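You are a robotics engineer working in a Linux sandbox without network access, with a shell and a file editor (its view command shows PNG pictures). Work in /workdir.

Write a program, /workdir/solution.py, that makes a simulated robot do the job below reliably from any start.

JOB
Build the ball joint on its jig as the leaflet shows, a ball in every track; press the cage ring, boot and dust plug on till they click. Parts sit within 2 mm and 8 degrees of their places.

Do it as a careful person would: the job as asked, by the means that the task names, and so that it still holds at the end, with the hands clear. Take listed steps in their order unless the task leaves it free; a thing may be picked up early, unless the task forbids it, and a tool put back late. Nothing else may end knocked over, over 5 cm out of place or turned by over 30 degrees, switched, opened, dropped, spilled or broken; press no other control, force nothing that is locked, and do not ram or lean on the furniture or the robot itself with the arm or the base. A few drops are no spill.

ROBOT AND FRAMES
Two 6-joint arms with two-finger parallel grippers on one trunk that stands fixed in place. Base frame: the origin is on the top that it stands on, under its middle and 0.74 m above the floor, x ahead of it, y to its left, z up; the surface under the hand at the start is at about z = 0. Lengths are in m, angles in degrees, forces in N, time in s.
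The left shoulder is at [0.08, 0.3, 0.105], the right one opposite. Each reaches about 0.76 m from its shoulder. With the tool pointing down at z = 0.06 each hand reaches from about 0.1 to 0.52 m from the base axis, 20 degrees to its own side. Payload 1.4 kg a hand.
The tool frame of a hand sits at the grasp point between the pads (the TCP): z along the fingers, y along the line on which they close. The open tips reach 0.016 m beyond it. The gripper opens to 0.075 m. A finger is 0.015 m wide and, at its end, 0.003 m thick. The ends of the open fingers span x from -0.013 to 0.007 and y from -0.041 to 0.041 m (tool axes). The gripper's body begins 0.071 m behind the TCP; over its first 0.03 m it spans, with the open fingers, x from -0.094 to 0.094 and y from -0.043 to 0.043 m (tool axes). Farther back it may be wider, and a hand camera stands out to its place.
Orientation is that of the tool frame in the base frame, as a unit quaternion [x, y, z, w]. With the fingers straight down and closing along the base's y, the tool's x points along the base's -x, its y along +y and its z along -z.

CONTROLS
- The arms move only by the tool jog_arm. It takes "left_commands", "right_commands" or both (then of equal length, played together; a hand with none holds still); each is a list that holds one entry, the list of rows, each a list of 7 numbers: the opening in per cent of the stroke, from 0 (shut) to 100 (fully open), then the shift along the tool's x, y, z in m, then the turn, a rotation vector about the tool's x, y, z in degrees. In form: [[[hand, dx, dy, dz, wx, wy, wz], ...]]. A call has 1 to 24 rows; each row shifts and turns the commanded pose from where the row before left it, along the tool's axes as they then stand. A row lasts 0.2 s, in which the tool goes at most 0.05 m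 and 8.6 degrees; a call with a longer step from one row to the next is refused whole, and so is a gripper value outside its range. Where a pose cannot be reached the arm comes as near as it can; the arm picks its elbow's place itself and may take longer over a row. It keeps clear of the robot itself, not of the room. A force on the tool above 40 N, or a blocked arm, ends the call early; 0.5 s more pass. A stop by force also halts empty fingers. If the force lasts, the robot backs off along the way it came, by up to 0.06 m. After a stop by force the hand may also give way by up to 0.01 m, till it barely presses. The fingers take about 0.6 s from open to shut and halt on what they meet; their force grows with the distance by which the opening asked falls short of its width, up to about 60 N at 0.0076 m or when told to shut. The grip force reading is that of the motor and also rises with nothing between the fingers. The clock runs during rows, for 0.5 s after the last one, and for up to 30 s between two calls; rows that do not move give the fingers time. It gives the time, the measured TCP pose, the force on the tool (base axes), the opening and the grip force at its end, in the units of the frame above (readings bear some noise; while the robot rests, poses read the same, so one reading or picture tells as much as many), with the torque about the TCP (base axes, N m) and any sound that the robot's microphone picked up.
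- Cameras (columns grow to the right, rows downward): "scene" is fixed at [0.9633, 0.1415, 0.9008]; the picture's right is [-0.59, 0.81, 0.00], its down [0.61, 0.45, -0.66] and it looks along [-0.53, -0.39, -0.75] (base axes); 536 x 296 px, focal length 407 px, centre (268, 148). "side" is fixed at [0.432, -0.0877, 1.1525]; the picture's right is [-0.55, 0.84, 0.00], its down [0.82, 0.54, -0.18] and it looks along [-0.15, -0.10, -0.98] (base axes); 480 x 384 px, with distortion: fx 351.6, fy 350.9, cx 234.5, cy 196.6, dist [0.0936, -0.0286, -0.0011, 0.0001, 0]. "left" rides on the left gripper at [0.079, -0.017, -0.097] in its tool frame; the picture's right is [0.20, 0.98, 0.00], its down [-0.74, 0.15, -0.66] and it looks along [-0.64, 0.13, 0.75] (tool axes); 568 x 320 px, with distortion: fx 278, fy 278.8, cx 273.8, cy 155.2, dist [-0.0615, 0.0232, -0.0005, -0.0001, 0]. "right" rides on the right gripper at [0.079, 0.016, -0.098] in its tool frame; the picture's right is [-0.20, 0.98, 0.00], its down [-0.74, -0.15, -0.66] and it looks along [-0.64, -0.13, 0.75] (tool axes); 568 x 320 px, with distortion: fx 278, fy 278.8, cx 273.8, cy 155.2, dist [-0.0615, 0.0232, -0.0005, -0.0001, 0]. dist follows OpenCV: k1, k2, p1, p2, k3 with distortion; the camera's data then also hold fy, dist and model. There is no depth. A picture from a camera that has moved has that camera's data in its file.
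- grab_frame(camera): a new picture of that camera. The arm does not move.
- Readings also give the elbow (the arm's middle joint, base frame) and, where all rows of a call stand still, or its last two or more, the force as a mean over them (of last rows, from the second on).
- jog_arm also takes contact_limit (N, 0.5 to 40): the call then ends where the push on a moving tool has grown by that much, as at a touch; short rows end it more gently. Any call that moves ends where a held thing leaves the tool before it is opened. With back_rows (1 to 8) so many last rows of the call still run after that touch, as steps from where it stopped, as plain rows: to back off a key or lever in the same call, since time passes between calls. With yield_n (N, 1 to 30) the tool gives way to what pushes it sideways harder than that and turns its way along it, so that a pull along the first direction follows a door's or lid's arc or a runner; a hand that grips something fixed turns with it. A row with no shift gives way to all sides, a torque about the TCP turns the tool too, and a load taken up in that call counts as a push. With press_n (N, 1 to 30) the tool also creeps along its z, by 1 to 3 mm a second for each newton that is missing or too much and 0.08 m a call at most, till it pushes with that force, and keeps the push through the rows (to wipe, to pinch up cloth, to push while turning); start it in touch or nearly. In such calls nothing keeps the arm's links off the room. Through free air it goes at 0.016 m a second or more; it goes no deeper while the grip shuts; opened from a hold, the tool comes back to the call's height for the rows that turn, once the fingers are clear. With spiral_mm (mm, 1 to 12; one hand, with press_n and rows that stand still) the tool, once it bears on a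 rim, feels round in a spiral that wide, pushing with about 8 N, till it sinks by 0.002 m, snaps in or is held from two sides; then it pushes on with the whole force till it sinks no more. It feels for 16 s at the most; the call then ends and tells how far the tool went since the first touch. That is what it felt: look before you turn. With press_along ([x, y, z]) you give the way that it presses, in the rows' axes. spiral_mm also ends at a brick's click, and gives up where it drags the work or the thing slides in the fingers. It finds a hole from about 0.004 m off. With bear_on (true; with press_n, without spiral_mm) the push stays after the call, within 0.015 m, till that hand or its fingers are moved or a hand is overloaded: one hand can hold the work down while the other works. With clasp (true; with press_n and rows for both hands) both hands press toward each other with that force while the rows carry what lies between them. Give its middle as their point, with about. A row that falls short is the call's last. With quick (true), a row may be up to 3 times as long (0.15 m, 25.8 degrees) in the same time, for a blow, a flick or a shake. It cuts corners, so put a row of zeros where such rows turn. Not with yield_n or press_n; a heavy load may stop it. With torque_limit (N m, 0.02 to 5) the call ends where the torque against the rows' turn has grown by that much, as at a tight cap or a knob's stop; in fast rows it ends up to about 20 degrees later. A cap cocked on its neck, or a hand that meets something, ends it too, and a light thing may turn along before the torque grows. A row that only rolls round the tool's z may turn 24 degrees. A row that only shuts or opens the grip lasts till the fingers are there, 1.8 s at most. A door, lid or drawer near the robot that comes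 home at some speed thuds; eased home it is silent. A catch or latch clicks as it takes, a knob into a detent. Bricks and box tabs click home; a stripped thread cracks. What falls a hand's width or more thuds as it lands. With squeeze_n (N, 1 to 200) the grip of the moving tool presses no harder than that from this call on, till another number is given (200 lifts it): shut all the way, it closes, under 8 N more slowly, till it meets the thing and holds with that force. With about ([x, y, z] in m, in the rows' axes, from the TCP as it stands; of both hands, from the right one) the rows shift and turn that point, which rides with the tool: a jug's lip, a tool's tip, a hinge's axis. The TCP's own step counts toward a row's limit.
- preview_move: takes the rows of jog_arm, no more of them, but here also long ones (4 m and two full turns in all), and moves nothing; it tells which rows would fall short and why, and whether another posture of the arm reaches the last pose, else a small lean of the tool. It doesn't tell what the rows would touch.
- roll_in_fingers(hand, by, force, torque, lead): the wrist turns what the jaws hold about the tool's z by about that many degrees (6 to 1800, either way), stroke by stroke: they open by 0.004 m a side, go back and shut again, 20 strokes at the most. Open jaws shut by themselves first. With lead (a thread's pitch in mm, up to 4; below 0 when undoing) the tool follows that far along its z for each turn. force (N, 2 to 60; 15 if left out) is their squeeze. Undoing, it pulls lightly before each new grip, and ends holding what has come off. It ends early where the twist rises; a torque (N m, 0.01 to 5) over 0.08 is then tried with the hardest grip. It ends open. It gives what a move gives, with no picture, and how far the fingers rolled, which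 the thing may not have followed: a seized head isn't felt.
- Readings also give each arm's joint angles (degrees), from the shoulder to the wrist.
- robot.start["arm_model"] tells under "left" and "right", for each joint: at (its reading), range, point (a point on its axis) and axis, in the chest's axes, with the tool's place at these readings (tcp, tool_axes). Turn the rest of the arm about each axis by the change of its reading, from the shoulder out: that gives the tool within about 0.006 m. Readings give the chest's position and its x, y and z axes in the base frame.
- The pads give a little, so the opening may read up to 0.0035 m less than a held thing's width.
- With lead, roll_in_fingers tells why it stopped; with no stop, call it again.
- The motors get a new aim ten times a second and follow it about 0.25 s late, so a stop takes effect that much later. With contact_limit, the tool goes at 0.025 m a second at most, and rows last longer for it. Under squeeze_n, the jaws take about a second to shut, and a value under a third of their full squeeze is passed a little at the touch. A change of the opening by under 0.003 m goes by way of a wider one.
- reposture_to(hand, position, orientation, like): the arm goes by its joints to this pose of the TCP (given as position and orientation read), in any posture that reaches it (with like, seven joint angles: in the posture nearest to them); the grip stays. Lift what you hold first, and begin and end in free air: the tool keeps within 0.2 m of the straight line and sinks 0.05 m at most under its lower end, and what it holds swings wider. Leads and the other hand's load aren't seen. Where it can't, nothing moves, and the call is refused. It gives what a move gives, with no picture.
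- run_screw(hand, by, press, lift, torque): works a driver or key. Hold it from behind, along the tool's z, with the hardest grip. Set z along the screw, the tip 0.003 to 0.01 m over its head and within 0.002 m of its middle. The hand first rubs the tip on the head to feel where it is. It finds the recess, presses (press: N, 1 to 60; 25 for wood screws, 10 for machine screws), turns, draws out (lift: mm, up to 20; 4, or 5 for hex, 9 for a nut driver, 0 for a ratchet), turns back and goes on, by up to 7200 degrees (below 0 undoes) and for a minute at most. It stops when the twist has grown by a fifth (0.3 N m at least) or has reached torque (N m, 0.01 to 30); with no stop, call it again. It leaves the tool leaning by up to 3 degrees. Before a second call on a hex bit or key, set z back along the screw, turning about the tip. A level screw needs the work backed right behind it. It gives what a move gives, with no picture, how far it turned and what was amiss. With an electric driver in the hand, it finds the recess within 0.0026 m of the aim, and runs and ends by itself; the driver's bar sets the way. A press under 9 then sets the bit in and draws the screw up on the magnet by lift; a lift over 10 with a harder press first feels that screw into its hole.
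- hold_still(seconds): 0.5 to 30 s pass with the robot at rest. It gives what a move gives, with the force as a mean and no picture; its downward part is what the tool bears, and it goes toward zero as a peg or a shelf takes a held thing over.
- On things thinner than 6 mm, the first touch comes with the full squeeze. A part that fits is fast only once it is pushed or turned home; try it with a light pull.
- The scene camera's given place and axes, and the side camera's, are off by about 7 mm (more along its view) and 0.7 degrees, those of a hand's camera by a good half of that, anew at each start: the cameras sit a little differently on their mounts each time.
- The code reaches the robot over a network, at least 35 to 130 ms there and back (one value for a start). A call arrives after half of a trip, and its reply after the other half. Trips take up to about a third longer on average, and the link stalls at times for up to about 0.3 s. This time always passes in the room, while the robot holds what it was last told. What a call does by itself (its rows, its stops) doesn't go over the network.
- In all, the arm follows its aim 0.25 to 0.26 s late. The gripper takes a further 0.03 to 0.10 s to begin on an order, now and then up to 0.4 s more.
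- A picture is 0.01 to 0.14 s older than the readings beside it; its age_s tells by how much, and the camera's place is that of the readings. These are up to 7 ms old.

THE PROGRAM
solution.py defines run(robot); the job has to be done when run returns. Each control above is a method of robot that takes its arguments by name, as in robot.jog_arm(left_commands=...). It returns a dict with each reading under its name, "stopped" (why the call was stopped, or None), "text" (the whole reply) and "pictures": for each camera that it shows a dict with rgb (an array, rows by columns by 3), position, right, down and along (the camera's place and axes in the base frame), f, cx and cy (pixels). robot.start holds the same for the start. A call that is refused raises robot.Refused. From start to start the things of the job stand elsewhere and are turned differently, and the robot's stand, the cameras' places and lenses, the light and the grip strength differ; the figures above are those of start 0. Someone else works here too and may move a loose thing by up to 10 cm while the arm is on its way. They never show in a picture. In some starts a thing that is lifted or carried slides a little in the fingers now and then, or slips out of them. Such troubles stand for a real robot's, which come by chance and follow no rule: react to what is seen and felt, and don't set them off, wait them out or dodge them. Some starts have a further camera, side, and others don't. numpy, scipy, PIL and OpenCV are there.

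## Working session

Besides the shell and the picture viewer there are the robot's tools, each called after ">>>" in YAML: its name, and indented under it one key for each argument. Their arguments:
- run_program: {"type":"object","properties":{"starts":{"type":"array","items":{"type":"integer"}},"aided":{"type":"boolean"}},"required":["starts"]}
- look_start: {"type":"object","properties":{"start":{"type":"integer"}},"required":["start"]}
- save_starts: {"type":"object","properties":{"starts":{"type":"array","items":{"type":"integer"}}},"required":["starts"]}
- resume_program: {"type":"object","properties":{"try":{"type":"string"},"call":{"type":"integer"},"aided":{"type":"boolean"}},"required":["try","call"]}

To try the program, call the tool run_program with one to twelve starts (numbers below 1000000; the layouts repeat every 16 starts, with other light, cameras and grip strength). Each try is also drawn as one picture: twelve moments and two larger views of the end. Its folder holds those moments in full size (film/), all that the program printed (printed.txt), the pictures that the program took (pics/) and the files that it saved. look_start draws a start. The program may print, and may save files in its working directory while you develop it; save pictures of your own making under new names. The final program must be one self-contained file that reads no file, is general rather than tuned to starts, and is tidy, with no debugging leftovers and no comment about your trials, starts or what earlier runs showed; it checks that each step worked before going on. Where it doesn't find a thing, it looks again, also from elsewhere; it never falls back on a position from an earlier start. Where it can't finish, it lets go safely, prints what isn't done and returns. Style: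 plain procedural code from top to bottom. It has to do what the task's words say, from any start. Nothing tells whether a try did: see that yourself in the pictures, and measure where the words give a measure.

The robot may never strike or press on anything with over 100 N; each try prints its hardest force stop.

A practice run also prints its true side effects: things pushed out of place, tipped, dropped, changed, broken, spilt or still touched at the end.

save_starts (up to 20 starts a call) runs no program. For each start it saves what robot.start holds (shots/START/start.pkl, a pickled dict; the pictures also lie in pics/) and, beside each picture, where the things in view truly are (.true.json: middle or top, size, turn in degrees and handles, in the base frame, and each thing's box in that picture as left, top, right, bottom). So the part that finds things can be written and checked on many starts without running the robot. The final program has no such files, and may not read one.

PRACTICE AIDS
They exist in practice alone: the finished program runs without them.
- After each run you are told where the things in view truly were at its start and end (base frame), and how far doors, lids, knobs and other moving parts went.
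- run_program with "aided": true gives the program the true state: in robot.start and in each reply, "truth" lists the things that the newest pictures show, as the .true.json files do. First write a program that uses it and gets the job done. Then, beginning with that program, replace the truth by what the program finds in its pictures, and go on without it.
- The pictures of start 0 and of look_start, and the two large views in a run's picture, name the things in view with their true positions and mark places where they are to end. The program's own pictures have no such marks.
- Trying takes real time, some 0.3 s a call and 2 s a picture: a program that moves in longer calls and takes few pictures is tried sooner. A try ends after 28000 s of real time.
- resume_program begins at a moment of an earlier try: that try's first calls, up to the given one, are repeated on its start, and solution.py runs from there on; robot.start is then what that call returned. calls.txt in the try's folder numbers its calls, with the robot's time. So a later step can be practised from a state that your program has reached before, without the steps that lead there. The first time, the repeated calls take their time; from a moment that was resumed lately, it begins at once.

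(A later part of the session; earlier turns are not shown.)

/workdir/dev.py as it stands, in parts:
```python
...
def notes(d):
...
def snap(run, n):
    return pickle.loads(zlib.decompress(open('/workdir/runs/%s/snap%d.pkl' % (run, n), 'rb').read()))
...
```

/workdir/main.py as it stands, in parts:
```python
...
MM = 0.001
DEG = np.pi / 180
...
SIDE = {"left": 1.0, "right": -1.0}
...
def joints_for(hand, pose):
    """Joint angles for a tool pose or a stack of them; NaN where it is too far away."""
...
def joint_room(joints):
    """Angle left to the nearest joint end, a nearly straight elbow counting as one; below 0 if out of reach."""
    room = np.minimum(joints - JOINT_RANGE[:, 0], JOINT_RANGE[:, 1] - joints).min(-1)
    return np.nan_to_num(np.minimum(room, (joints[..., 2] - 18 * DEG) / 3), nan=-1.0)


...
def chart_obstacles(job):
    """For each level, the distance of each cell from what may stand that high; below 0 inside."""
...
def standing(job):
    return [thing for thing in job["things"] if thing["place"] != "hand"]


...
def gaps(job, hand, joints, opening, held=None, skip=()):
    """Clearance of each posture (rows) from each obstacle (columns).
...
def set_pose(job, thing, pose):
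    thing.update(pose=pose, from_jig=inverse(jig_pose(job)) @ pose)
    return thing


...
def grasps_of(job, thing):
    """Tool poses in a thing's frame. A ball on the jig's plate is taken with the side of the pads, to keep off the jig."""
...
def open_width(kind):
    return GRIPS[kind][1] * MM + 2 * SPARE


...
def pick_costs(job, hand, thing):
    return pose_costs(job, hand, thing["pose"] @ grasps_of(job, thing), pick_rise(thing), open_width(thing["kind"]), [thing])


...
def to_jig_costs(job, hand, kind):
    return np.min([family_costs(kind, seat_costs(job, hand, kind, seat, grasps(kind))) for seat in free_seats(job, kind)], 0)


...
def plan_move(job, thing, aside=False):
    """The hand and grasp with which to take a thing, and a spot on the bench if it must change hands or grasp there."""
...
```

View /workdir/tmp/m1.png

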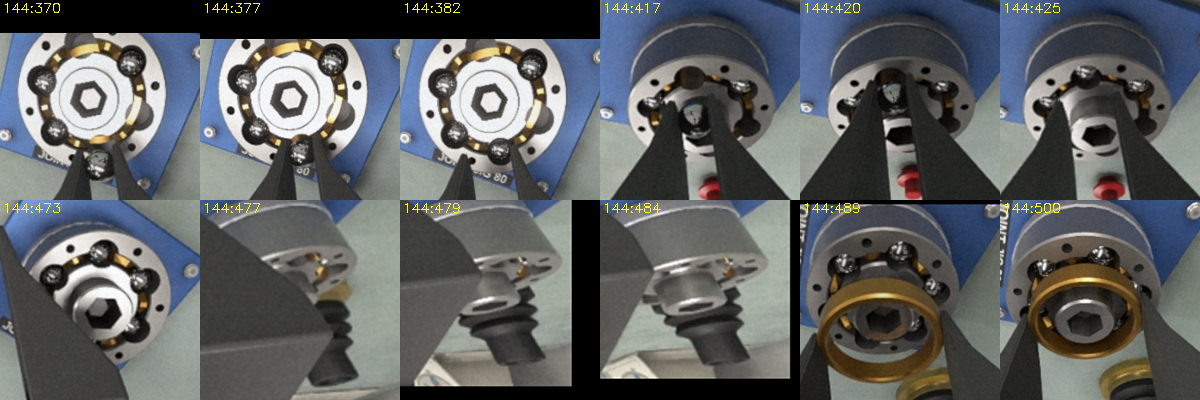

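```bash
cd /workdir; cat dev2.py | head -80; cat show.py; grep -n -A14 "DROP inner" runs/030_start7/out.txt | cut -c1-220 | head -60
```

```text
"""dev run wrapper: logging, notes, pickled job for resuming"""
import zlib,resource,sys,pickle,traceback,time,numpy as np,main as M,dev
from main import *
NAME={'steel ball':'ball','rubber boot':'boot'}
def wrap_run(robot,body,resume=None):
    R=dev.Proxy(robot); notes=[]; nf=open('notes.pkl','wb'); sys.stdout=open('out.txt','w',buffering=1); snaps={}
    if resume:
        src,n=resume; job=dev.snap(src,n); base=n
    else: job={'heard':'','released':None,'things':[],'dice':np.random.default_rng(1)}; base=0
    def truth(kind,pose):
        T=[t for t in (R.truth or []) if NAME.get(t['name'],t['name'])==kind]
        if not T: return ''
        c=apply(pose,[0,0,SHAPES[kind]['height']/2]); t=min(T,key=lambda t:np.linalg.norm(t['centre']-c))
        return 'TRUE c %s d %s yaw %.1f tilt %s'%(np.array(t['centre'])/MM,(c-t['centre'])/MM,wrap(t['yaw']+30,60),t['tilt'])
    def note(what,view=None,fit=None):
        if what=='observe': what+=' '+' '.join('%s%d,%d:%.2f'%(t['kind'][:1] if t['kind']=='ball' else t['kind'][-4:],*(t['pose'][:2,3]/MM),t['merit']) for t in on_bench(job))
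        k=what.replace('fallen ','').replace('held ','').replace('mounted ','').replace('perched ','').split(' ')[0:2]; kind=next((x for x in (' '.join(k),k[0]) if x in SHAPES),None)
        print(base+len(R.log),'#%d'%len(notes) if view else '',what,'' if fit is None else '%.2f %d %s y%.1f t%.1f %s'%(fit['score'],fit['points'],fit['pose'][:3,3]/MM,wrap(yaw_of(fit['pose'])/DEG,60),tilt_of(fit['pose'])/DEG,truth(kind,fit['pose']) if kind else ''))
        if view:
            v=dev.slim(view); v.pop('hues',0); v.pop('bare',0); v.update(truth=R.truth,jig=jig_pose(job),things=[dict(t) for t in job['things']],call=base+len(R.log),bench=np.median(job[view['hand']].get('bench samples',[[0,0,0]])[-1500:],0))
            notes.append(0); pickle.dump((what,v,fit),nf); nf.flush()
    def snap(label):
        n=base+len(R.log); open('snap%d.pkl'%n,'wb').write(zlib.compress(pickle.dumps({k:v for k,v in job.items() if k not in('robot','note','snap')}),1)); print('SNAP',n,label,'clock',resource.getrusage(0).ru_maxrss//1024)
    job.update(robot=R,note=note,snap=snap)
    try: body(job)
    except Exception: snap('fail'); traceback.print_exc(file=sys.stdout); print(traceback.format_exc()[-300:],file=sys.__stdout__)
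    finally:
        R.log=[(n,k,{a:b for a,b in r.items() if a!='pictures'}) for n,k,r in R.log]; R.save()
"""show.py RUN ids... : overlay montage of notes (crop with c=)"""
import sys,pickle,glob,cv2,numpy as np,main as M,dev
d=glob.glob('/workdir/runs/%s*'%sys.argv[1])[0]; N=dev.notes(d); ims=[]; o=dict(a.split('=') for a in sys.argv[2:] if '=' in a)
for a in [a for a in sys.argv[2:] if '=' not in a]:
    what,v,fit=N[int(a.rstrip('r'))]; im=dev.overlay(v,what,None if a.endswith('r') else fit,M)
    if 'full' not in o:
        c=(M.project(v,M.apply(v['tool'],[0,0,.03]))*2); c=np.array([1136,640])-c; r=int(o.get('r',200)); im=cv2.getRectSubPix(im,(2*r,2*r),(float(c[0]),float(c[1])))
        im=cv2.resize(im,(int(o.get('s',400)),)*2,interpolation=cv2.INTER_AREA if 2*r>int(o.get('s',400)) else cv2.INTER_CUBIC)
    else: im=cv2.resize(im,None,fx=float(o['full']),fy=float(o['full']),interpolation=cv2.INTER_AREA)
    cv2.putText(im,a+' '+what[:22],(3,14),0,.5,(255,255,0),1); ims.append(im)
n=int(o.get('n',4 if 'full' not in o else 2)); n=min(n,len(ims)); ims+=[ims[0]*0]*(-len(ims)%n)
cv2.imwrite('/workdir/tmp/m1.png',np.vstack([np.hstack(ims[i:i+n]) for i in range(0,len(ims),n)])[...,::-1])
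236:DROP inner race r 3 tilt 0 at [280.89 277.17  63.  ]
237-SNAP 320 drop inner race clock 229
238-trying again: FAKE slip
239-the inner race is not in its place
240-322 #207 jig 0.55 723 [282.77 278.25   0.22] y1.9 t0.3 
241-322 #208 perched inner race 0.51 161 [282.7  273.92  47.69] y-5.1 t11.6 TRUE c [283. 261.  64.] d [0.   9.51 0.34] yaw -7.0 tilt 11
242-325 #209 jig 0.56 998 [280.94 280.08  -0.71] y1.7 t0.3 
243-325 #210 perched inner race 0.58 185 [283.16 274.48  48.3 ] y-5.6 t12.4 TRUE c [283. 261.  64.] d [0.05 9.84 0.9 ] yaw -7.0 tilt 11
244-329 #211 observe b247,378:0.50 b416,216:0.50 b193,134:0.50 ring135,109:0.28 b141,192:0.50 plug165,247:0.34 boot416,29:0.30 b155,-17:0.50 b172,698:0.16 b399,322:0.12 b314,77:0.04 b443,273:0.50 b378,-134:0.04 b280,-145
245-335 #212 observe b248,374:0.50 b416,216:0.50 b192,135:0.50 ring135,109:0.28 b138,194:0.50 plug165,247:0.34 boot416,29:0.30 b155,-17:0.50 b172,698:0.16 b399,322:0.12 b314,77:0.04 b443,273:0.50 b378,-134:0.04 b280,-145
246-341 #213 observe b250,376:0.50 b416,216:0.50 b192,135:0.50 ring135,109:0.28 b138,194:0.50 plug165,247:0.34 boot416,29:0.30 b155,-17:0.50 b172,698:0.16 b399,322:0.02 b314,77:0.04 b443,273:0.50 b378,-134:0.04 b280,-145
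247-346 #214 observe b250,376:0.50 b415,219:0.50 b192,135:0.50 ring135,109:0.28 b139,194:0.50 plug165,247:0.34 boot416,29:0.30 b155,-17:0.50 b172,698:0.16 b314,77:0.04 b443,275:0.50 b378,-134:0.04 b280,-145:0.02 b315,-12
248-350 #215 fallen inner race 0.41 79 [220.29 301.8   26.77] y-18.2 t43.1 TRUE c [283. 261.  64.] d [-53.04  47.23 -24.82] yaw -7.0 tilt 11
249-350 #216 fallen inner race 0.35 211 [318.44 335.43  12.29] y21.3 t43.9 TRUE c [283. 261.  64.] d [ 42.3   84.02 -39.46] yaw -7.0 tilt 11
250-350 #217 fallen inner race 0.31 189 [274.76 391.3    9.35] y-6.3 t50.9 TRUE c [283. 261.  64.] d [ -7.81 117.11 -43.94] yaw -7.0 tilt 11
```

```bash
cd /workdir; sed -n 251,400p runs/030_start7/out.txt | grep -v "observe\|fallen" | cut -c1-200 | head -50; tail -5 runs/030_start7/out.txt | cut -c1-300
```

```text
354 #219 perched inner race 0.14 162 [218.52 295.67  27.94] y-19.0 t43.6 TRUE c [283. 261.  64.] d [-54.68  41.11 -23.75] yaw -7.0 tilt 11
358 #224 perched inner race 0.10 151 [222.33 297.72  24.06] y-25.6 t45.0 TRUE c [283. 261.  64.] d [-51.2   44.12 -27.92] yaw -7.0 tilt 11
362 #229 perched inner race 0.05 78 [214.33 301.56  30.21] y-17.3 t42.3 TRUE c [283. 261.  64.] d [-60.09  48.13 -21.22] yaw -7.0 tilt 11
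362 #230 perched inner race 0.02 193 [349.8  378.77   6.02] y-5.8 t18.3 TRUE c [283. 261.  64.] d [ 70.   122.04 -41.84] yaw -7.0 tilt 11
366 #235 perched inner race 0.19 169 [210.14 304.32  22.08] y-21.7 t42.3 TRUE c [283. 261.  64.] d [-63.35  49.67 -29.35] yaw -7.0 tilt 11
366 #236 perched inner race 0.32 190 [350.28 383.77   5.16] y-9.4 t14.4 TRUE c [283. 261.  64.] d [ 71.52 122.74 -42.38] yaw -7.0 tilt 11
366 #237 perched inner race 0.27 140 [206.49 306.55  36.93] y17.1 t100.4 TRUE c [283. 261.  64.] d [-59.81  44.6  -30.12] yaw -7.0 tilt 11
370 #242 perched inner race 0.09 181 [222.24 303.15  23.61] y-14.6 t38.6 TRUE c [283. 261.  64.] d [-52.22  48.44 -27.11] yaw -7.0 tilt 11
370 #243 perched inner race 0.00 71 [349.84 379.3    5.84] y-7.9 t16.8 TRUE c [283. 261.  64.] d [ 70.13 121.96 -41.89] yaw -7.0 tilt 11
370 #244 perched inner race 0.34 161 [220.62 307.64  33.17] y-22.0 t85.3 TRUE c [283. 261.  64.] d [-45.44  47.16 -29.45] yaw -7.0 tilt 11
374 #249 perched inner race 0.05 150 [213.39 303.47  32.08] y-9.9 t42.7 TRUE c [283. 261.  64.] d [-59.88  48.65 -19.42] yaw -7.0 tilt 11
374 #250 perched inner race 0.00 186 [349.89 378.64   5.46] y-8.1 t15.4 TRUE c [283. 261.  64.] d [ 69.8  121.08 -42.15] yaw -7.0 tilt 11
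374 #251 perched inner race 0.14 144 [216.98 299.13  32.19] y-28.7 t89.6 TRUE c [283. 261.  64.] d [-49.02  38.3  -31.68] yaw -7.0 tilt 11
378 #256 perched inner race 0.10 150 [218.55 300.31  23.99] y-18.9 t42.7 TRUE c [283. 261.  64.] d [-55.17  46.14 -27.51] yaw -7.0 tilt 11
378 #257 perched inner race 0.00 191 [350.92 379.32   6.32] y-6.8 t17.9 TRUE c [283. 261.  64.] d [ 71.38 122.25 -41.5 ] yaw -7.0 tilt 11
378 #258 perched inner race 0.21 128 [215.87 303.11  34.66] y-21.2 t83.5 TRUE c [283. 261.  64.] d [-50.24  42.14 -27.42] yaw -7.0 tilt 11
378 #259 perched inner race 0.14 53 [362.9  293.25   5.67] y-18.7 t9.3 TRUE c [283. 261.  64.] d [ 77.45  30.99 -41.55] yaw -7.0 tilt 11
382 #264 perched inner race 0.08 173 [223.34 305.61  30.15] y-16.2 t41.3 TRUE c [283. 261.  64.] d [-50.    50.31 -21.07] yaw -7.0 tilt 11
382 #265 perched inner race 0.00 61 [344.68 378.99   5.31] y-6.6 t16.8 TRUE c [283. 261.  64.] d [ 65.07 121.55 -42.41] yaw -7.0 tilt 11
382 #266 perched inner race 0.00 165 [208.81 305.36  36.91] y28.3 t91.3 TRUE c [283. 261.  64.] d [-57.19  44.36 -27.48] yaw -7.0 tilt 11
382 #267 perched inner race 0.06 116 [364.91 289.65   6.79] y-17.5 t11.1 TRUE c [283. 261.  64.] d [ 79.52  26.42 -40.53] yaw -7.0 tilt 11
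388 #272 perched inner race 0.08 159 [219.89 302.11  25.11] y-23.8 t38.2 TRUE c [283. 261.  64.] d [-53.36  45.05 -25.53] yaw -7.0 tilt 11
388 #273 perched inner race 0.09 85 [339.   379.34  -1.52] y-4.1 t23.6 TRUE c [283. 261.  64.] d [ 62.52 120.3  -49.94] yaw -7.0 tilt 11
388 #274 perched inner race 0.04 159 [215.88 306.33  41.13] y20.9 t94.6 TRUE c [283. 261.  64.] d [-50.18  44.95 -24.24] yaw -7.0 tilt 11
388 #275 perched inner race -0.01 181 [362.17 289.36   4.95] y-22.8 t13.0 TRUE c [283. 261.  64.] d [ 77.81  24.78 -42.48] yaw -7.0 tilt 11
388 #276 perched inner race 
388 #277 perched inner race 0.28 178 [260.91 256.29  23.47] y-8.9 t10.1 TRUE c [283. 261.  64.] d [-19.32  -3.58 -23.79] yaw -7.0 tilt 11
393 #282 perched inner race 0.00 186 [220.73 305.9   24.77] y-16.9 t44.1 TRUE c [283. 261.  64.] d [-52.25  51.2  -27.02] yaw -7.0 tilt 11
393 #283 perched inner race 0.00 102 [349.66 378.8    5.37] y-8.0 t18.1 TRUE c [283. 261.  64.] d [ 70.32 121.63 -42.47] yaw -7.0 tilt 11
393 #284 perched inner race 0.36 165 [209.01 297.18  34.99] y23.7 t96.4 TRUE c [283. 261.  64.] d [-57.1   36.56 -30.92] yaw -7.0 tilt 11
393 #285 perched inner race 0.05 182 [358.5  286.18   7.19] y-24.0 t11.2 TRUE c [283. 261.  64.] d [ 72.6   23.59 -40.14] yaw -7.0 tilt 11
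393 #286 perched inner race 0.13 188 [125.3  313.52  10.42] y28.7 t45.6 TRUE c [283. 261.  64.] d [-169.82   51.71  -41.69] yaw -7.0 tilt 11
393 #287 perched inner race 0.12 75 [249.63 269.92  13.93] y-5.3 t6.0 TRUE c [283. 261.  64.] d [-31.61   9.16 -33.16] yaw -7.0 tilt 11
393 #288 perched inner race 0.02 94 [319.64 384.77  23.07] y9.7 t14.5 TRUE c [283. 261.  64.] d [ 40.54 125.47 -24.47] yaw -7.0 tilt 11
397 #293 perched inner race 0.11 191 [216.71 295.07  27.67] y-23.2 t42.6 TRUE c [283. 261.  64.] d [-56.69  40.43 -23.82] yaw -7.0 tilt 11
397 #294 perched inner race 0.01 191 [349.09 376.89   5.89] y-7.9 t16.4 TRUE c [283. 261.  64.] d [ 69.15 119.58 -41.8 ] yaw -7.0 tilt 11
397 #295 perched inner race 0.09 151 [211.   311.46  36.1 ] y25.8 t92.7 TRUE c [283. 261.  64.] d [-55.02  50.33 -28.69] yaw -7.0 tilt 11
397 #296 perched inner race 0.08 110 [362.33 284.95   4.33] y28.3 t14.6 TRUE c [283. 261.  64.] d [ 76.27  20.96 -43.22] yaw -7.0 tilt 11
397 #297 perched inner race 
397 #298 perched inner race 0.15 115 [256.68 268.72  14.66] y-6.2 t5.5 TRUE c [283. 261.  64.] d [-24.69   7.83 -32.42] yaw -7.0 tilt 11
397 #299 perched inner race 0.00 190 [320.42 393.23  18.78] y9.1 t16.0 TRUE c [283. 261.  64.] d [ 40.97 135.29 -28.88] yaw -7.0 tilt 11
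401 #304 perched inner race 
401 #305 perched inner race 
401 #306 perched inner race 
401 #307 perched inner race 
401 #308 perched inner race 
401 #309 perched inner race 0.05 158 [248.17 255.52  11.14] y-3.7 t12.6 TRUE c [283. 261.  64.] d [-31.16  -6.   -36.27] yaw -7.0 tilt 11
401 #310 perched inner race 
401 #311 perched inner race 0.10 90 [347.54 239.73   5.5 ] y-5.9 t15.3 TRUE c [283. 261.  64.] d [ 62.02 -24.97 -42.11] yaw -7.0 tilt 11
401 #312 perched inner race 
    thing, (hand, grasp, spot) = choose_thing(job, kind, aside)
                                 ~~~~~~~~~~~~^^^^^^^^^^^^^^^^^^
  File "/workdir/main.py", line 1979, in choose_thing
    raise Trouble("no %s was found within reach" % kind)
main.Trouble: no inner race was found within reach
```

```bash
cd /workdir; cat src/p10_grasp.py
```

```text
# ---------------------------------------------------------------- choosing how to hold a part
#
# Per kind: height of the finger tips above the part's foot and width between the pads (mm),
# and the pitches of the tool that will do (degrees).

GRIPS = {"outer race": (10.0, 11.4, range(0, 41, 5)), "ball cage": (8.0, 55.7, range(-35, 46, 5)),
         "inner race": (22.5, 30.3, range(-45, 46, 5)), "ball": (1.2, 15.0, range(-35, 46, 5)),
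         "cage ring": (4.5, 55.2, range(-35, 46, 5)), "boot": (52.0, 31.2, range(-45, 51, 5)),
         "dust plug": (15.5, 14.8, range(-45, 46, 5))}
SPARE = 7 * MM


def is_lying(thing):
    return thing["kind"] in LYING and tilt_of(thing["pose"]) > 55 * DEG


def grasps(kind, lying=False):
    """Tool poses in a part's frame: (families, headings, 4, 4). A family differs only by the part's symmetry."""
    height, _, pitches = GRIPS[kind]
    pitches = [-45, -40, *range(40, 90, 5)] if lying else pitches
    depth = 0.45 * (SHAPES[kind]["height"] / MM - height)
    around = turn("z", np.pi / 2 + np.arange(0, 360, 60 if kind in ("outer race", "ball cage") else 15) * DEG)
    families = []
    for aside in (-33.8, 33.8) if kind == "outer race" else (0.0,):
        for pitch in np.array(pitches) * DEG:
            back = max(depth * (np.tan(min(41 * DEG - pitch, 50 * DEG)) - np.tan(pitch)) / 2, -7.0)
            tip = np.array([-back, aside, height + 6.6 * abs(np.sin(pitch))]) * MM
            families.append(around @ shift(*tip) @ pointing(0, pitch) @ shift(0.7 * MM, 0, -TIP))
    return np.array(families)


def grasps_of(job, thing):
    """Tool poses in a thing's frame. A ball on the jig's plate is taken with the side of the pads, to keep off the jig."""
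    poses = grasps(thing["kind"], is_lying(thing))
    if thing["kind"] == "ball" and over_plate(job, thing["pose"][:3, 3]):
        outward, across = unit((inverse(thing["pose"]) @ jig_pose(job))[:3, 3] * [-1, -1, 0]), poses[..., :3, 1]
        poses[..., :3, 3] += 3.5 * MM * (outward - across * (across @ outward)[..., None])
    return poses


def open_width(kind):
    return GRIPS[kind][1] * MM + 2 * SPARE


def pose_costs(job, hand, poses, rise, opening, skip=()):
    """How awkward it is to come down to each tool pose from that far above; infinite where it cannot be done."""
    flat = poses.reshape(-1, 4, 4)
    joints = joints_for(hand, np.array([shift(z=rise * part) @ flat for part in (0, 0.3, 1)]))
    room, costs = joint_room(joints).min(0), np.full(len(flat), np.inf)
    fine = room > 3 * DEG
    if fine.any():
        apart = np.array([gaps(job, hand, level[fine], opening, skip=skip) for level in joints])
        clutter, solid = apart[..., 0].min(0), apart[..., 3:].min(0)
        reach = np.linalg.norm(flat[fine, :2, 3] - shoulder(hand)[:2], axis=1)
        costs[fine] = ((np.arccos(-flat[fine, 2, 2]) / (25 * DEG)) ** 2 + 6 * DEG / room[fine] + (reach / 0.45) ** 2
                       + np.clip((0.008 - clutter) / 0.01, 0, 3) + np.where(solid > -0.7 * MM, 4 * np.exp(-solid.clip(0) / (5 * MM)), np.inf).sum(1)
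                       + 3 * (apart[..., LEAFLET_AND_WALL].min((0, 2)) < 0.02)
                       + np.clip((0.022 - apart[..., BODY].min((0, 2))) / 0.006, 0, 4) + 0.5 * (joints[0, fine, 5] / np.pi) ** 2)
    return costs.reshape(poses.shape[:-2])


def pick_rise(thing):
    """How far above its grasp the tool first stops to look."""
    foot, kind = thing["pose"][2, 3], thing["kind"]
    return max(SHAPES[kind]["height"] + 0.02, CLUTTER + 0.015 - foot) - GRIPS[kind][0] * MM


def pick_costs(job, hand, thing):
    return pose_costs(job, hand, thing["pose"] @ grasps_of(job, thing), pick_rise(thing), open_width(thing["kind"]), [thing])


# ---------------------------------------------------------------- where parts go
#
# Per kind, heights of the part's foot on the jig (mm): where it sits, where it begins to meet
# the work, and where it passes over it.

HEIGHTS = {"outer race": (20.0, 25.0, 58.0), "ball cage": (25.0, 45.8, 58.0), "inner race": (25.0, 49.0, 58.0),
           "ball": (28.0, 45.8, 68.0), "cage ring": (44.0, 45.8, 68.0), "boot": (39.3, 49.5, 70.0),
           "dust plug": (98.5, 109.0, 120.0)}
TRACK_RADIUS, RACE_TOP = 27.5 * MM, 45.8 * MM


def mounted(job, kind=None):
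    return [thing for thing in job["things"] if thing["place"] == "jig" and kind in (None, thing["kind"])]


def free_seats(job, kind):
    """Where such a part's foot belongs, relative to the jig, at the height 0."""
    base = upright(mounted(job, "outer race")[0]["from_jig"], 0.0) if mounted(job, "outer race") else np.eye(4)
    if kind == "ball":
        seats = base @ turn("z", (np.arange(6) + 0.5) * SIXTH) @ shift(TRACK_RADIUS)
        return [seat for seat in seats if all(np.linalg.norm((ball["from_jig"] - seat)[:2, 3]) > 0.01 for ball in mounted(job, "ball"))]
    if kind == "dust plug":
        return [upright(mounted(job, "boot")[0]["from_jig"], 0.0)]
    return [np.eye(4) if kind == "inner race" else base]


def tip_height(kind, poses):
    """Height of the lowest corner of the finger tips round such a part, at these tool poses."""
    corners = np.array([(x, y * GRIPS[kind][1] / 2, TIP / MM, 1 / MM) for x in (-7.3, 6) for y in (-1, 1)]) * MM
    return (poses[..., 2, :] @ corners.T).min(-1)


def release_height(kind, holds):
    """How low the part's foot gets before the finger tips, at these tool poses in its frame, come near the outer race."""
    return np.maximum(HEIGHTS[kind][0] * MM, (RACE_TOP + 1.2 * MM - tip_height(kind, holds)) * (kind != "outer race"))


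def seat_costs(job, hand, kind, seat, holds):
    """Costs of letting a part go over a seat, for tool poses given in the part's frame."""
    poses, loose = jig_pose(job) @ seat @ holds, release_height(kind, holds)
    poses[..., 2, 3] += loose
    return pose_costs(job, hand, poses, HEIGHTS[kind][2] * MM - loose.min(), GRIPS[kind][1] * MM + 6 * MM)


def family_costs(kind, costs):
    """The cost of each family of grasps at its best heading; a ball can be turned any way in the air."""
    return np.full(len(costs), costs.min()) if kind == "ball" else costs.min(1)


def hand_costs(job, hand):
    """It takes time to bring the other arm into play."""
    return 2.0 if "calibrated" not in job[hand] else 0.7 if job[hand]["parked"] else 0.0


def to_jig_costs(job, hand, kind):
    return np.min([family_costs(kind, seat_costs(job, hand, kind, seat, grasps(kind))) for seat in free_seats(job, kind)], 0)


def free_spots(job, kind):
    """Poses on bare bench with room all round for such a part."""
    room = job["chart"]["distances"][..., 0][chart_cells(job, job["spots"])]
    for thing in standing(job):
        room = np.minimum(room, np.linalg.norm(job["spots"] - thing["pose"][:3, 3], axis=1) - SHAPES[thing["kind"]]["radius"])
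    return [shift(*spot) for spot in job["spots"][room > SHAPES[kind]["radius"] + 0.03]]


def plan_move(job, thing, aside=False):
    """The hand and grasp with which to take a thing, and a spot on the bench if it must change hands or grasp there."""
    kind, plans = thing["kind"], []
    taking = {hand: pick_costs(job, hand, thing) + hand_costs(job, hand) for hand in SIDE}
    onward = {hand: to_jig_costs(job, hand, kind) for hand in SIDE}

    def consider(hand, costs, spot=None):
        best = np.unravel_index(costs.argmin(), costs.shape)
        plans.append((costs[best], hand, grasps_of(job, thing)[best], spot))

    for hand in SIDE:
        later = (np.arccos(-grasps_of(job, thing)[..., 2, 2]) / (30 * DEG)) ** 2 if is_lying(thing) else onward[hand][:, None]
        consider(hand, taking[hand] + later + (np.inf if aside else 0))
    if not is_lying(thing) and min(plan[0] for plan in plans) > 13 + min(costs.min() for costs in onward.values()):
        for hand in [hand for hand in SIDE if np.isfinite(taking[hand]).any()]:
            for second in [second for second in SIDE if np.isfinite(onward[second]).any()]:
                def stretch(spot):
                    reaches = [np.linalg.norm(spot[:2, 3] - shoulder(side)[:2]) - 0.3 for side in (hand, second)]
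                    return np.dot(reaches, reaches) + 0.1 * np.sum((spot - jig_pose(job))[:2, 3] ** 2)
                for spot in sorted(free_spots(job, kind), key=stretch)[:4]:
                    there = {side: pick_costs(job, side, dict(thing, pose=spot)) for side in (hand, second)}
                    later = (there[second] + onward[second][:, None]).min() + 3
                    consider(hand, taking[hand] + family_costs(kind, there[hand])[:, None] + later, spot)
    best = min(plans, key=lambda plan: plan[0])
    return best[1:] if np.isfinite(best[0]) else None
```

```bash
cd /workdir; sed -n 244,248p runs/030_start7/out.txt | grep -o "race[0-9,-]*:[0-9.]*"; cat dev.py | sed -n 1,200p | grep -n "def " ; sed -n 1,174p src/p07_plan.py
```

```text
race283,274:0.16
race283,274:0.12
race283,274:0.08
race283,274:0.04
5:    def __init__(s, robot):
7:    def __getattr__(s, name):
9:        def call(**kw):
15:    def save(s, name='log.pkl', extra=None):
17:def notes(d):
27:def snap(run, n):
29:def overlay(view, what, fit, M):
37:def slim(view):
39:def fat(v, M):
# ---------------------------------------------------------------- keeping clear of things
#
# The chart is a grid over the bench, square to the jig, that marks where bare bench has been seen.
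# Whatever else lies in front of the jig or beside it counts as low clutter. Whatever lies behind it
# counts as a leaflet, whose face leans back from the last bare place, and then comes the wall.

CELL, CHART_SIZE = 0.004, 401
LEAFLET_LINE, WALL_LINE, LEAFLET_SLOPE = 0.17, 0.47, 1.75
CLUTTER, BOOT_HIGH = 0.04, 0.075
LEVELS = np.array([CLUTTER, BOOT_HIGH, 0.11, 0.15, 0.19, 0.23, 0.275, 2.0])
MARGIN = 0.012
OTHER_ARM, LEAFLET_AND_WALL, BODY, BARRED = 2, slice(3, 5), slice(6, 9), 9


def start_chart(job):
    steps = (np.arange(CHART_SIZE) - CHART_SIZE // 2) * CELL
    local = np.dstack([*np.meshgrid(steps, steps, indexing="ij"), np.zeros((CHART_SIZE, CHART_SIZE))])
    job["chart"] = {"local": local, "bare": np.zeros((CHART_SIZE, CHART_SIZE), bool)}
    chart_obstacles(job)


def chart_obstacles(job):
    """For each level, the distance of each cell from what may stand that high; below 0 inside."""
    chart = job["chart"]
    depth, clear, points = chart["local"][..., 0], chart["bare"].copy(), apply(jig_pose(job), chart["local"])[..., :2]
    for thing in standing(job):
        clear |= np.linalg.norm(points - thing["pose"][:2, 3], axis=2) < SHAPES[thing["kind"]]["radius"] + 8 * MM
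    covered = ndimage.binary_opening(~clear, np.ones((3, 3)), border_value=1)
    by_arms = np.min([np.linalg.norm(points - shoulder(hand)[:2], axis=2) for hand in SIDE], 0) < 0.11
    wide = ndimage.binary_opening(covered & (depth > LEAFLET_LINE) & ~by_arms, np.ones((12, 5)))
    front = np.where(wide, depth, np.inf).min(0)
    leaflet = np.where((depth >= front) & ~by_arms, np.clip((depth - front) * LEAFLET_SLOPE, CLUTTER + MM, 0.27), 0)
    boots = [thing for thing in job["things"] if thing["kind"] == "boot"]
    high = covered & ((np.linalg.norm(chart["local"], axis=2) > 0.5) | (not boots))
    for boot in boots:
        high |= (np.linalg.norm(points - boot["pose"][:2, 3], axis=2) < 0.145) & (boot["place"] == "bench")
    tall = np.where(depth > WALL_LINE, 2.0, leaflet)
    layers = [covered] + [tall > below for below in LEVELS[:-1]] + [high]
    chart["distances"] = np.dstack([cv2.distanceTransform(np.uint8(~layer), cv2.DIST_L2, 5).clip(0, 999)
                                    - cv2.distanceTransform(np.uint8(layer), cv2.DIST_L2, 5) for layer in layers]) * CELL


def chart_cells(job, points):
    cells = np.round(apply(inverse(jig_pose(job)), points)[..., :2] / CELL).astype(int) + CHART_SIZE // 2
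    return tuple(np.moveaxis(np.clip(cells, 0, CHART_SIZE - 1), -1, 0))


def standing(job):
    return [thing for thing in job["things"] if thing["place"] != "hand"]


def upright_distance(aside, above):
    """Distance from an upright body, given how far a point is beside it and above it."""
    return np.hypot(np.maximum(aside, 0), np.maximum(above, 0)) + np.minimum(np.maximum(aside, above), 0)


def load_spheres(thing):
    """Spheres in the tool frame that enclose a held thing."""
    if thing is None:
        return None
    spheres, bottom = [], 0.0
    for _, _, radius, top in SHAPES[thing["kind"]]["hull"]:
        size = min(radius, (top - bottom) / 2)
        count = int(np.ceil(np.pi * (radius - size) / size)) + 1
        angles = np.arange(count) * 2 * np.pi / count
        spheres += [((radius - size) * np.cos(a), (radius - size) * np.sin(a), (top + bottom) / 2, size * 1.15) for a in angles]
        bottom = top
    return np.c_[apply(thing["in_tool"], np.array(spheres)[:, :3]), np.array(spheres)[:, 3]]


def gaps(job, hand, joints, opening, held=None, skip=()):
    """Clearance of each posture (rows) from each obstacle (columns).

    The columns: charted clutter, the room that moved things may take up, the other arm, the leaflet,
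    the wall, the bench, three for the robot's own body, the barred postures, and each known thing.
    """
    middles, radii, link = arm_spheres(hand, joints, opening, load_spheres(held))
    heights, outer = middles[..., 2], link > 0

    def from_spheres(others, sizes, which):
        between = np.linalg.norm(middles[:, which, None] - others[..., None, :, :], axis=3)
        return (between - radii[which, None] - sizes).min((1, 2))

    def from_cylinders(cylinders):
        x, y, radius, top = np.array(cylinders).T
        aside = np.hypot(middles[:, outer, :1] - x, middles[:, outer, 1:2] - y) - radius
        return (upright_distance(aside, heights[:, outer, None] - top) - radii[outer, None]).min((1, 2))

    if "chart" in job:
        aside = job["chart"]["distances"][chart_cells(job, middles)]
        apart = upright_distance(aside, heights[..., None] - np.r_[LEVELS, BOOT_HIGH]) - radii[:, None]
        columns = [apart[:, outer, 0].min(1), np.minimum(apart[..., -1], heights - radii - CLUTTER)[:, outer].min(1),
                   apart[:, :, 1:-2].min((1, 2)), apart[..., -2].min(1)]
    else:
        columns = [(heights - radii - BOOT_HIGH)[:, outer].min(1)] * 2 + [np.ones(len(heights))] * 2
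    other = OTHER[hand]
    other_middles, other_radii, _ = arm_spheres(other, true_joints(job, other), job[other]["opening"])
    pole = beads((0, 0, 60, 32), (-200, 0, 560, 45), 16)
    columns.insert(OTHER_ARM, from_spheres(other_middles[0], other_radii + (0.01 if "calibrated" in job[other] else 0.02), link >= 0))
    columns += [(heights - radii).min(1) + MARGIN,
                from_spheres(pole[:, :3], pole[:, 3], link >= 0),
                from_spheres(middles[:, link == 0], radii[link == 0] - MARGIN, link == 3),
                from_cylinders([(0, 0, 0.055, 0.055)] + [(*shoulder(side)[:2], 0.052, 0.15) for side in SIDE]),
                np.linalg.norm((np.atleast_2d(joints)[:, None] - job[hand]["barred"]) * [1, 1, 1, 0.6, 0.6, 0.3], axis=2).min(1) / 4 - 0.015]
    for thing in standing(job):
        if not any(thing is skipped for skipped in skip):
            hull = SHAPES[thing["kind"]]["hull"]
            columns.append(from_cylinders(np.c_[apply(thing["pose"], hull[:, :3] * [1, 1, 0])[:, :2], hull[:, 2], hull[:, 3] + thing["pose"][2, 3]]))
    return np.array(columns).T


def is_clear(job, hand, corners):
    """Whether a route keeps its margin, or at least gains room from its two ends on."""
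    path = filled(corners)
    if joint_room(path).min() < min(DEG, joint_room(path[[0, -1]]).min() - 1e-6):
        return False
    room = gaps(job, hand, path, job[hand]["opening"], job[hand]["held"])
    gone = np.r_[0, np.cumsum(np.linalg.norm(np.diff(tool_pose(hand, path)[:, :3, 3], axis=0), axis=1))][:, None]
    gain = np.where(np.arange(room.shape[1]) < 2, 0.25, np.where(room[0] < -0.02, 0.0, 0.06))
    return bool((room >= np.minimum(MARGIN, np.minimum(room[0] + gain * gone, room[-1] + gain * (gone[-1] - gone)) - 2 * MM)).all())


def raised(hand, joints, height):
    """Posture with the tool at least that high, drawn toward the shoulder as far as that takes."""
    pose = tool_pose(hand, joints)
    inward = np.r_[(shoulder(hand) - pose[:3, 3])[:2], 0]
    for part in np.arange(0, 0.5, 0.05):
        lifted = joints_for(hand, shift(*(inward * part + [0, 0, max(height - pose[2, 3], 0)])) @ pose)
        if joint_room(lifted) > 2 * DEG:
            return lifted
    return joints


def routes(job, hand, goal, effort):
    """Corners of ways from the arm's posture to the goal: straight, raised, back the way it came, or by a detour."""
    start = true_joints(job, hand)
    yield [start, goal]
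    for height in (0.06, 0.075, 0.09, 0.11, 0.13, 0.15, 0.17):
        yield [start, raised(hand, start, height), raised(hand, goal, height), goal]
    trail = job[hand]["trail"][::-1][:10]
    for count in range(2, len(trail) + 1 if effort else 0):
        yield [start, *trail[:count], goal]
    ends = [raised(hand, joints, tool_pose(hand, joints)[2, 3] + 0.04) for joints in (start, goal)]
    bank = job[hand]["bank"]
    detour = (abs(bank - start) + abs(bank - goal)) @ [2, 1.5, 1.5, 1, 1, 0.4]
    for k, via in enumerate(bank[np.argsort(detour * job["dice"].uniform(1, 1.5, len(bank)))[:effort]]):
        yield [start, *ends[:1][:k % 2], via, *ends[1:][:k // 2 % 2], goal]


def travel(job, hand, goal, pace=FAST, effort=150, onward=()):
    """Move to a posture by a clear way, if the robot can then go on through the onward postures; else False."""
    for corners in routes(job, hand, goal, effort):
        if is_clear(job, hand, corners):
            if robot_allows(job, hand, [*corners, *onward]):
                for start, end in zip(corners, corners[1:]):
                    if abs(end - start).max() > 1e-6:
                        follow(job, hand, filled([start, end])[1:], pace)
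                job[hand]["trail"] += corners
                return True
            if gaps(job, hand, np.array([goal, *onward]), 0.0)[:, BARRED].min() < 0:
                break
    return False


def posture_bank(job, hand, count=9000):
    """Many postures with the hand well above the bench, to look from and to pass through."""
    radius, bearing, height, heading, pitch = job["dice"].uniform(
        [0.12, -np.pi, 0.085, -110 * DEG, -25 * DEG], [0.52, np.pi, 0.21, 110 * DEG, 25 * DEG], (count, 5)).T
    poses = pointing(bearing + heading, pitch)
    poses[:, :3, 3] = np.c_[shoulder(hand)[:2] + radius[:, None] * np.c_[np.cos(bearing), np.sin(bearing)], height]
    joints = joints_for(hand, poses)
    return joints[joint_room(joints) > 7 * DEG]
```

```bash
cd /workdir; cat > t_perch0.py <<'EOF'
import dev,main as M,numpy as np,sys
from main import *
np.set_printoptions(precision=1,suppress=True,linewidth=200)
job=dev.snap('030_start7',320); N=dev.notes('/workdir/runs/030_start7')
w,v,f=N[210]
for h in SIDE: job[h]['held']=None
job['things']=[t for t in job['things'] if t['place']!='hand']
part=set_pose(job,{'kind':'inner race','place':'bench','merit':.2},f['pose']); job['things'].append(part); chart_obstacles(job)
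print([ (t['kind'],t['place']) for t in standing(job)])
for hand in SIDE:
    c=pick_costs(job,hand,part); print(hand,c.min(),np.isfinite(c).sum(), to_jig_costs(job,hand,'inner race').min())
    P=(part['pose']@grasps_of(job,part)).reshape(-1,4,4)
    J=joints_for(hand,P); ok=joint_room(J)>3*DEG; print(ok.sum())
    if ok.any(): g=gaps(job,hand,J[ok],open_width('inner race'),skip=[part]); print(g.max(0)/MM)
print(plan_move(job,part))
EOF
python3 t_perch0.py
```

```text
[('jig', 'jig'), ('ball', 'bench'), ('ball', 'bench'), ('ball', 'bench'), ('cage ring', 'bench'), ('ball', 'bench'), ('dust plug', 'bench'), ('boot', 'bench'), ('ball', 'bench'), ('ball', 'bench'), ('ball', 'bench'), ('ball', 'bench'), ('ball', 'bench'), ('ball', 'bench'), ('ball', 'bench'), ('ball', 'bench'), ('ball', 'bench'), ('ball', 'bench'), ('ball', 'bench'), ('outer race', 'jig'), ('ball', 'bench'), ('ball cage', 'jig'), ('inner race', 'bench')]
left 0.742687455878842 237 inf
266
[ 165.2   31.7  482.8  213.5  456.    83.7  261.3  141.6  149.1 4123.3   28.1  117.   143.7  158.3  190.2  155.   112.5  233.4  304.9  431.1  131.6  190.8  160.8  403.4  403.1  387.8  323.9  267.8
  225.7   25.7  235.9   28.2]
right 5.572849836184324 27 inf
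34
[  92.    30.1  -29.1  209.   461.    82.3  181.8  251.5  150.3 3952.1   27.9  120.5  133.   127.7  161.8  139.2   99.1  214.   226.3  434.5  131.6  164.8  156.9  347.9  305.1  320.1  316.3  261.
  221.8   24.6  220.9   27.1]
None
```

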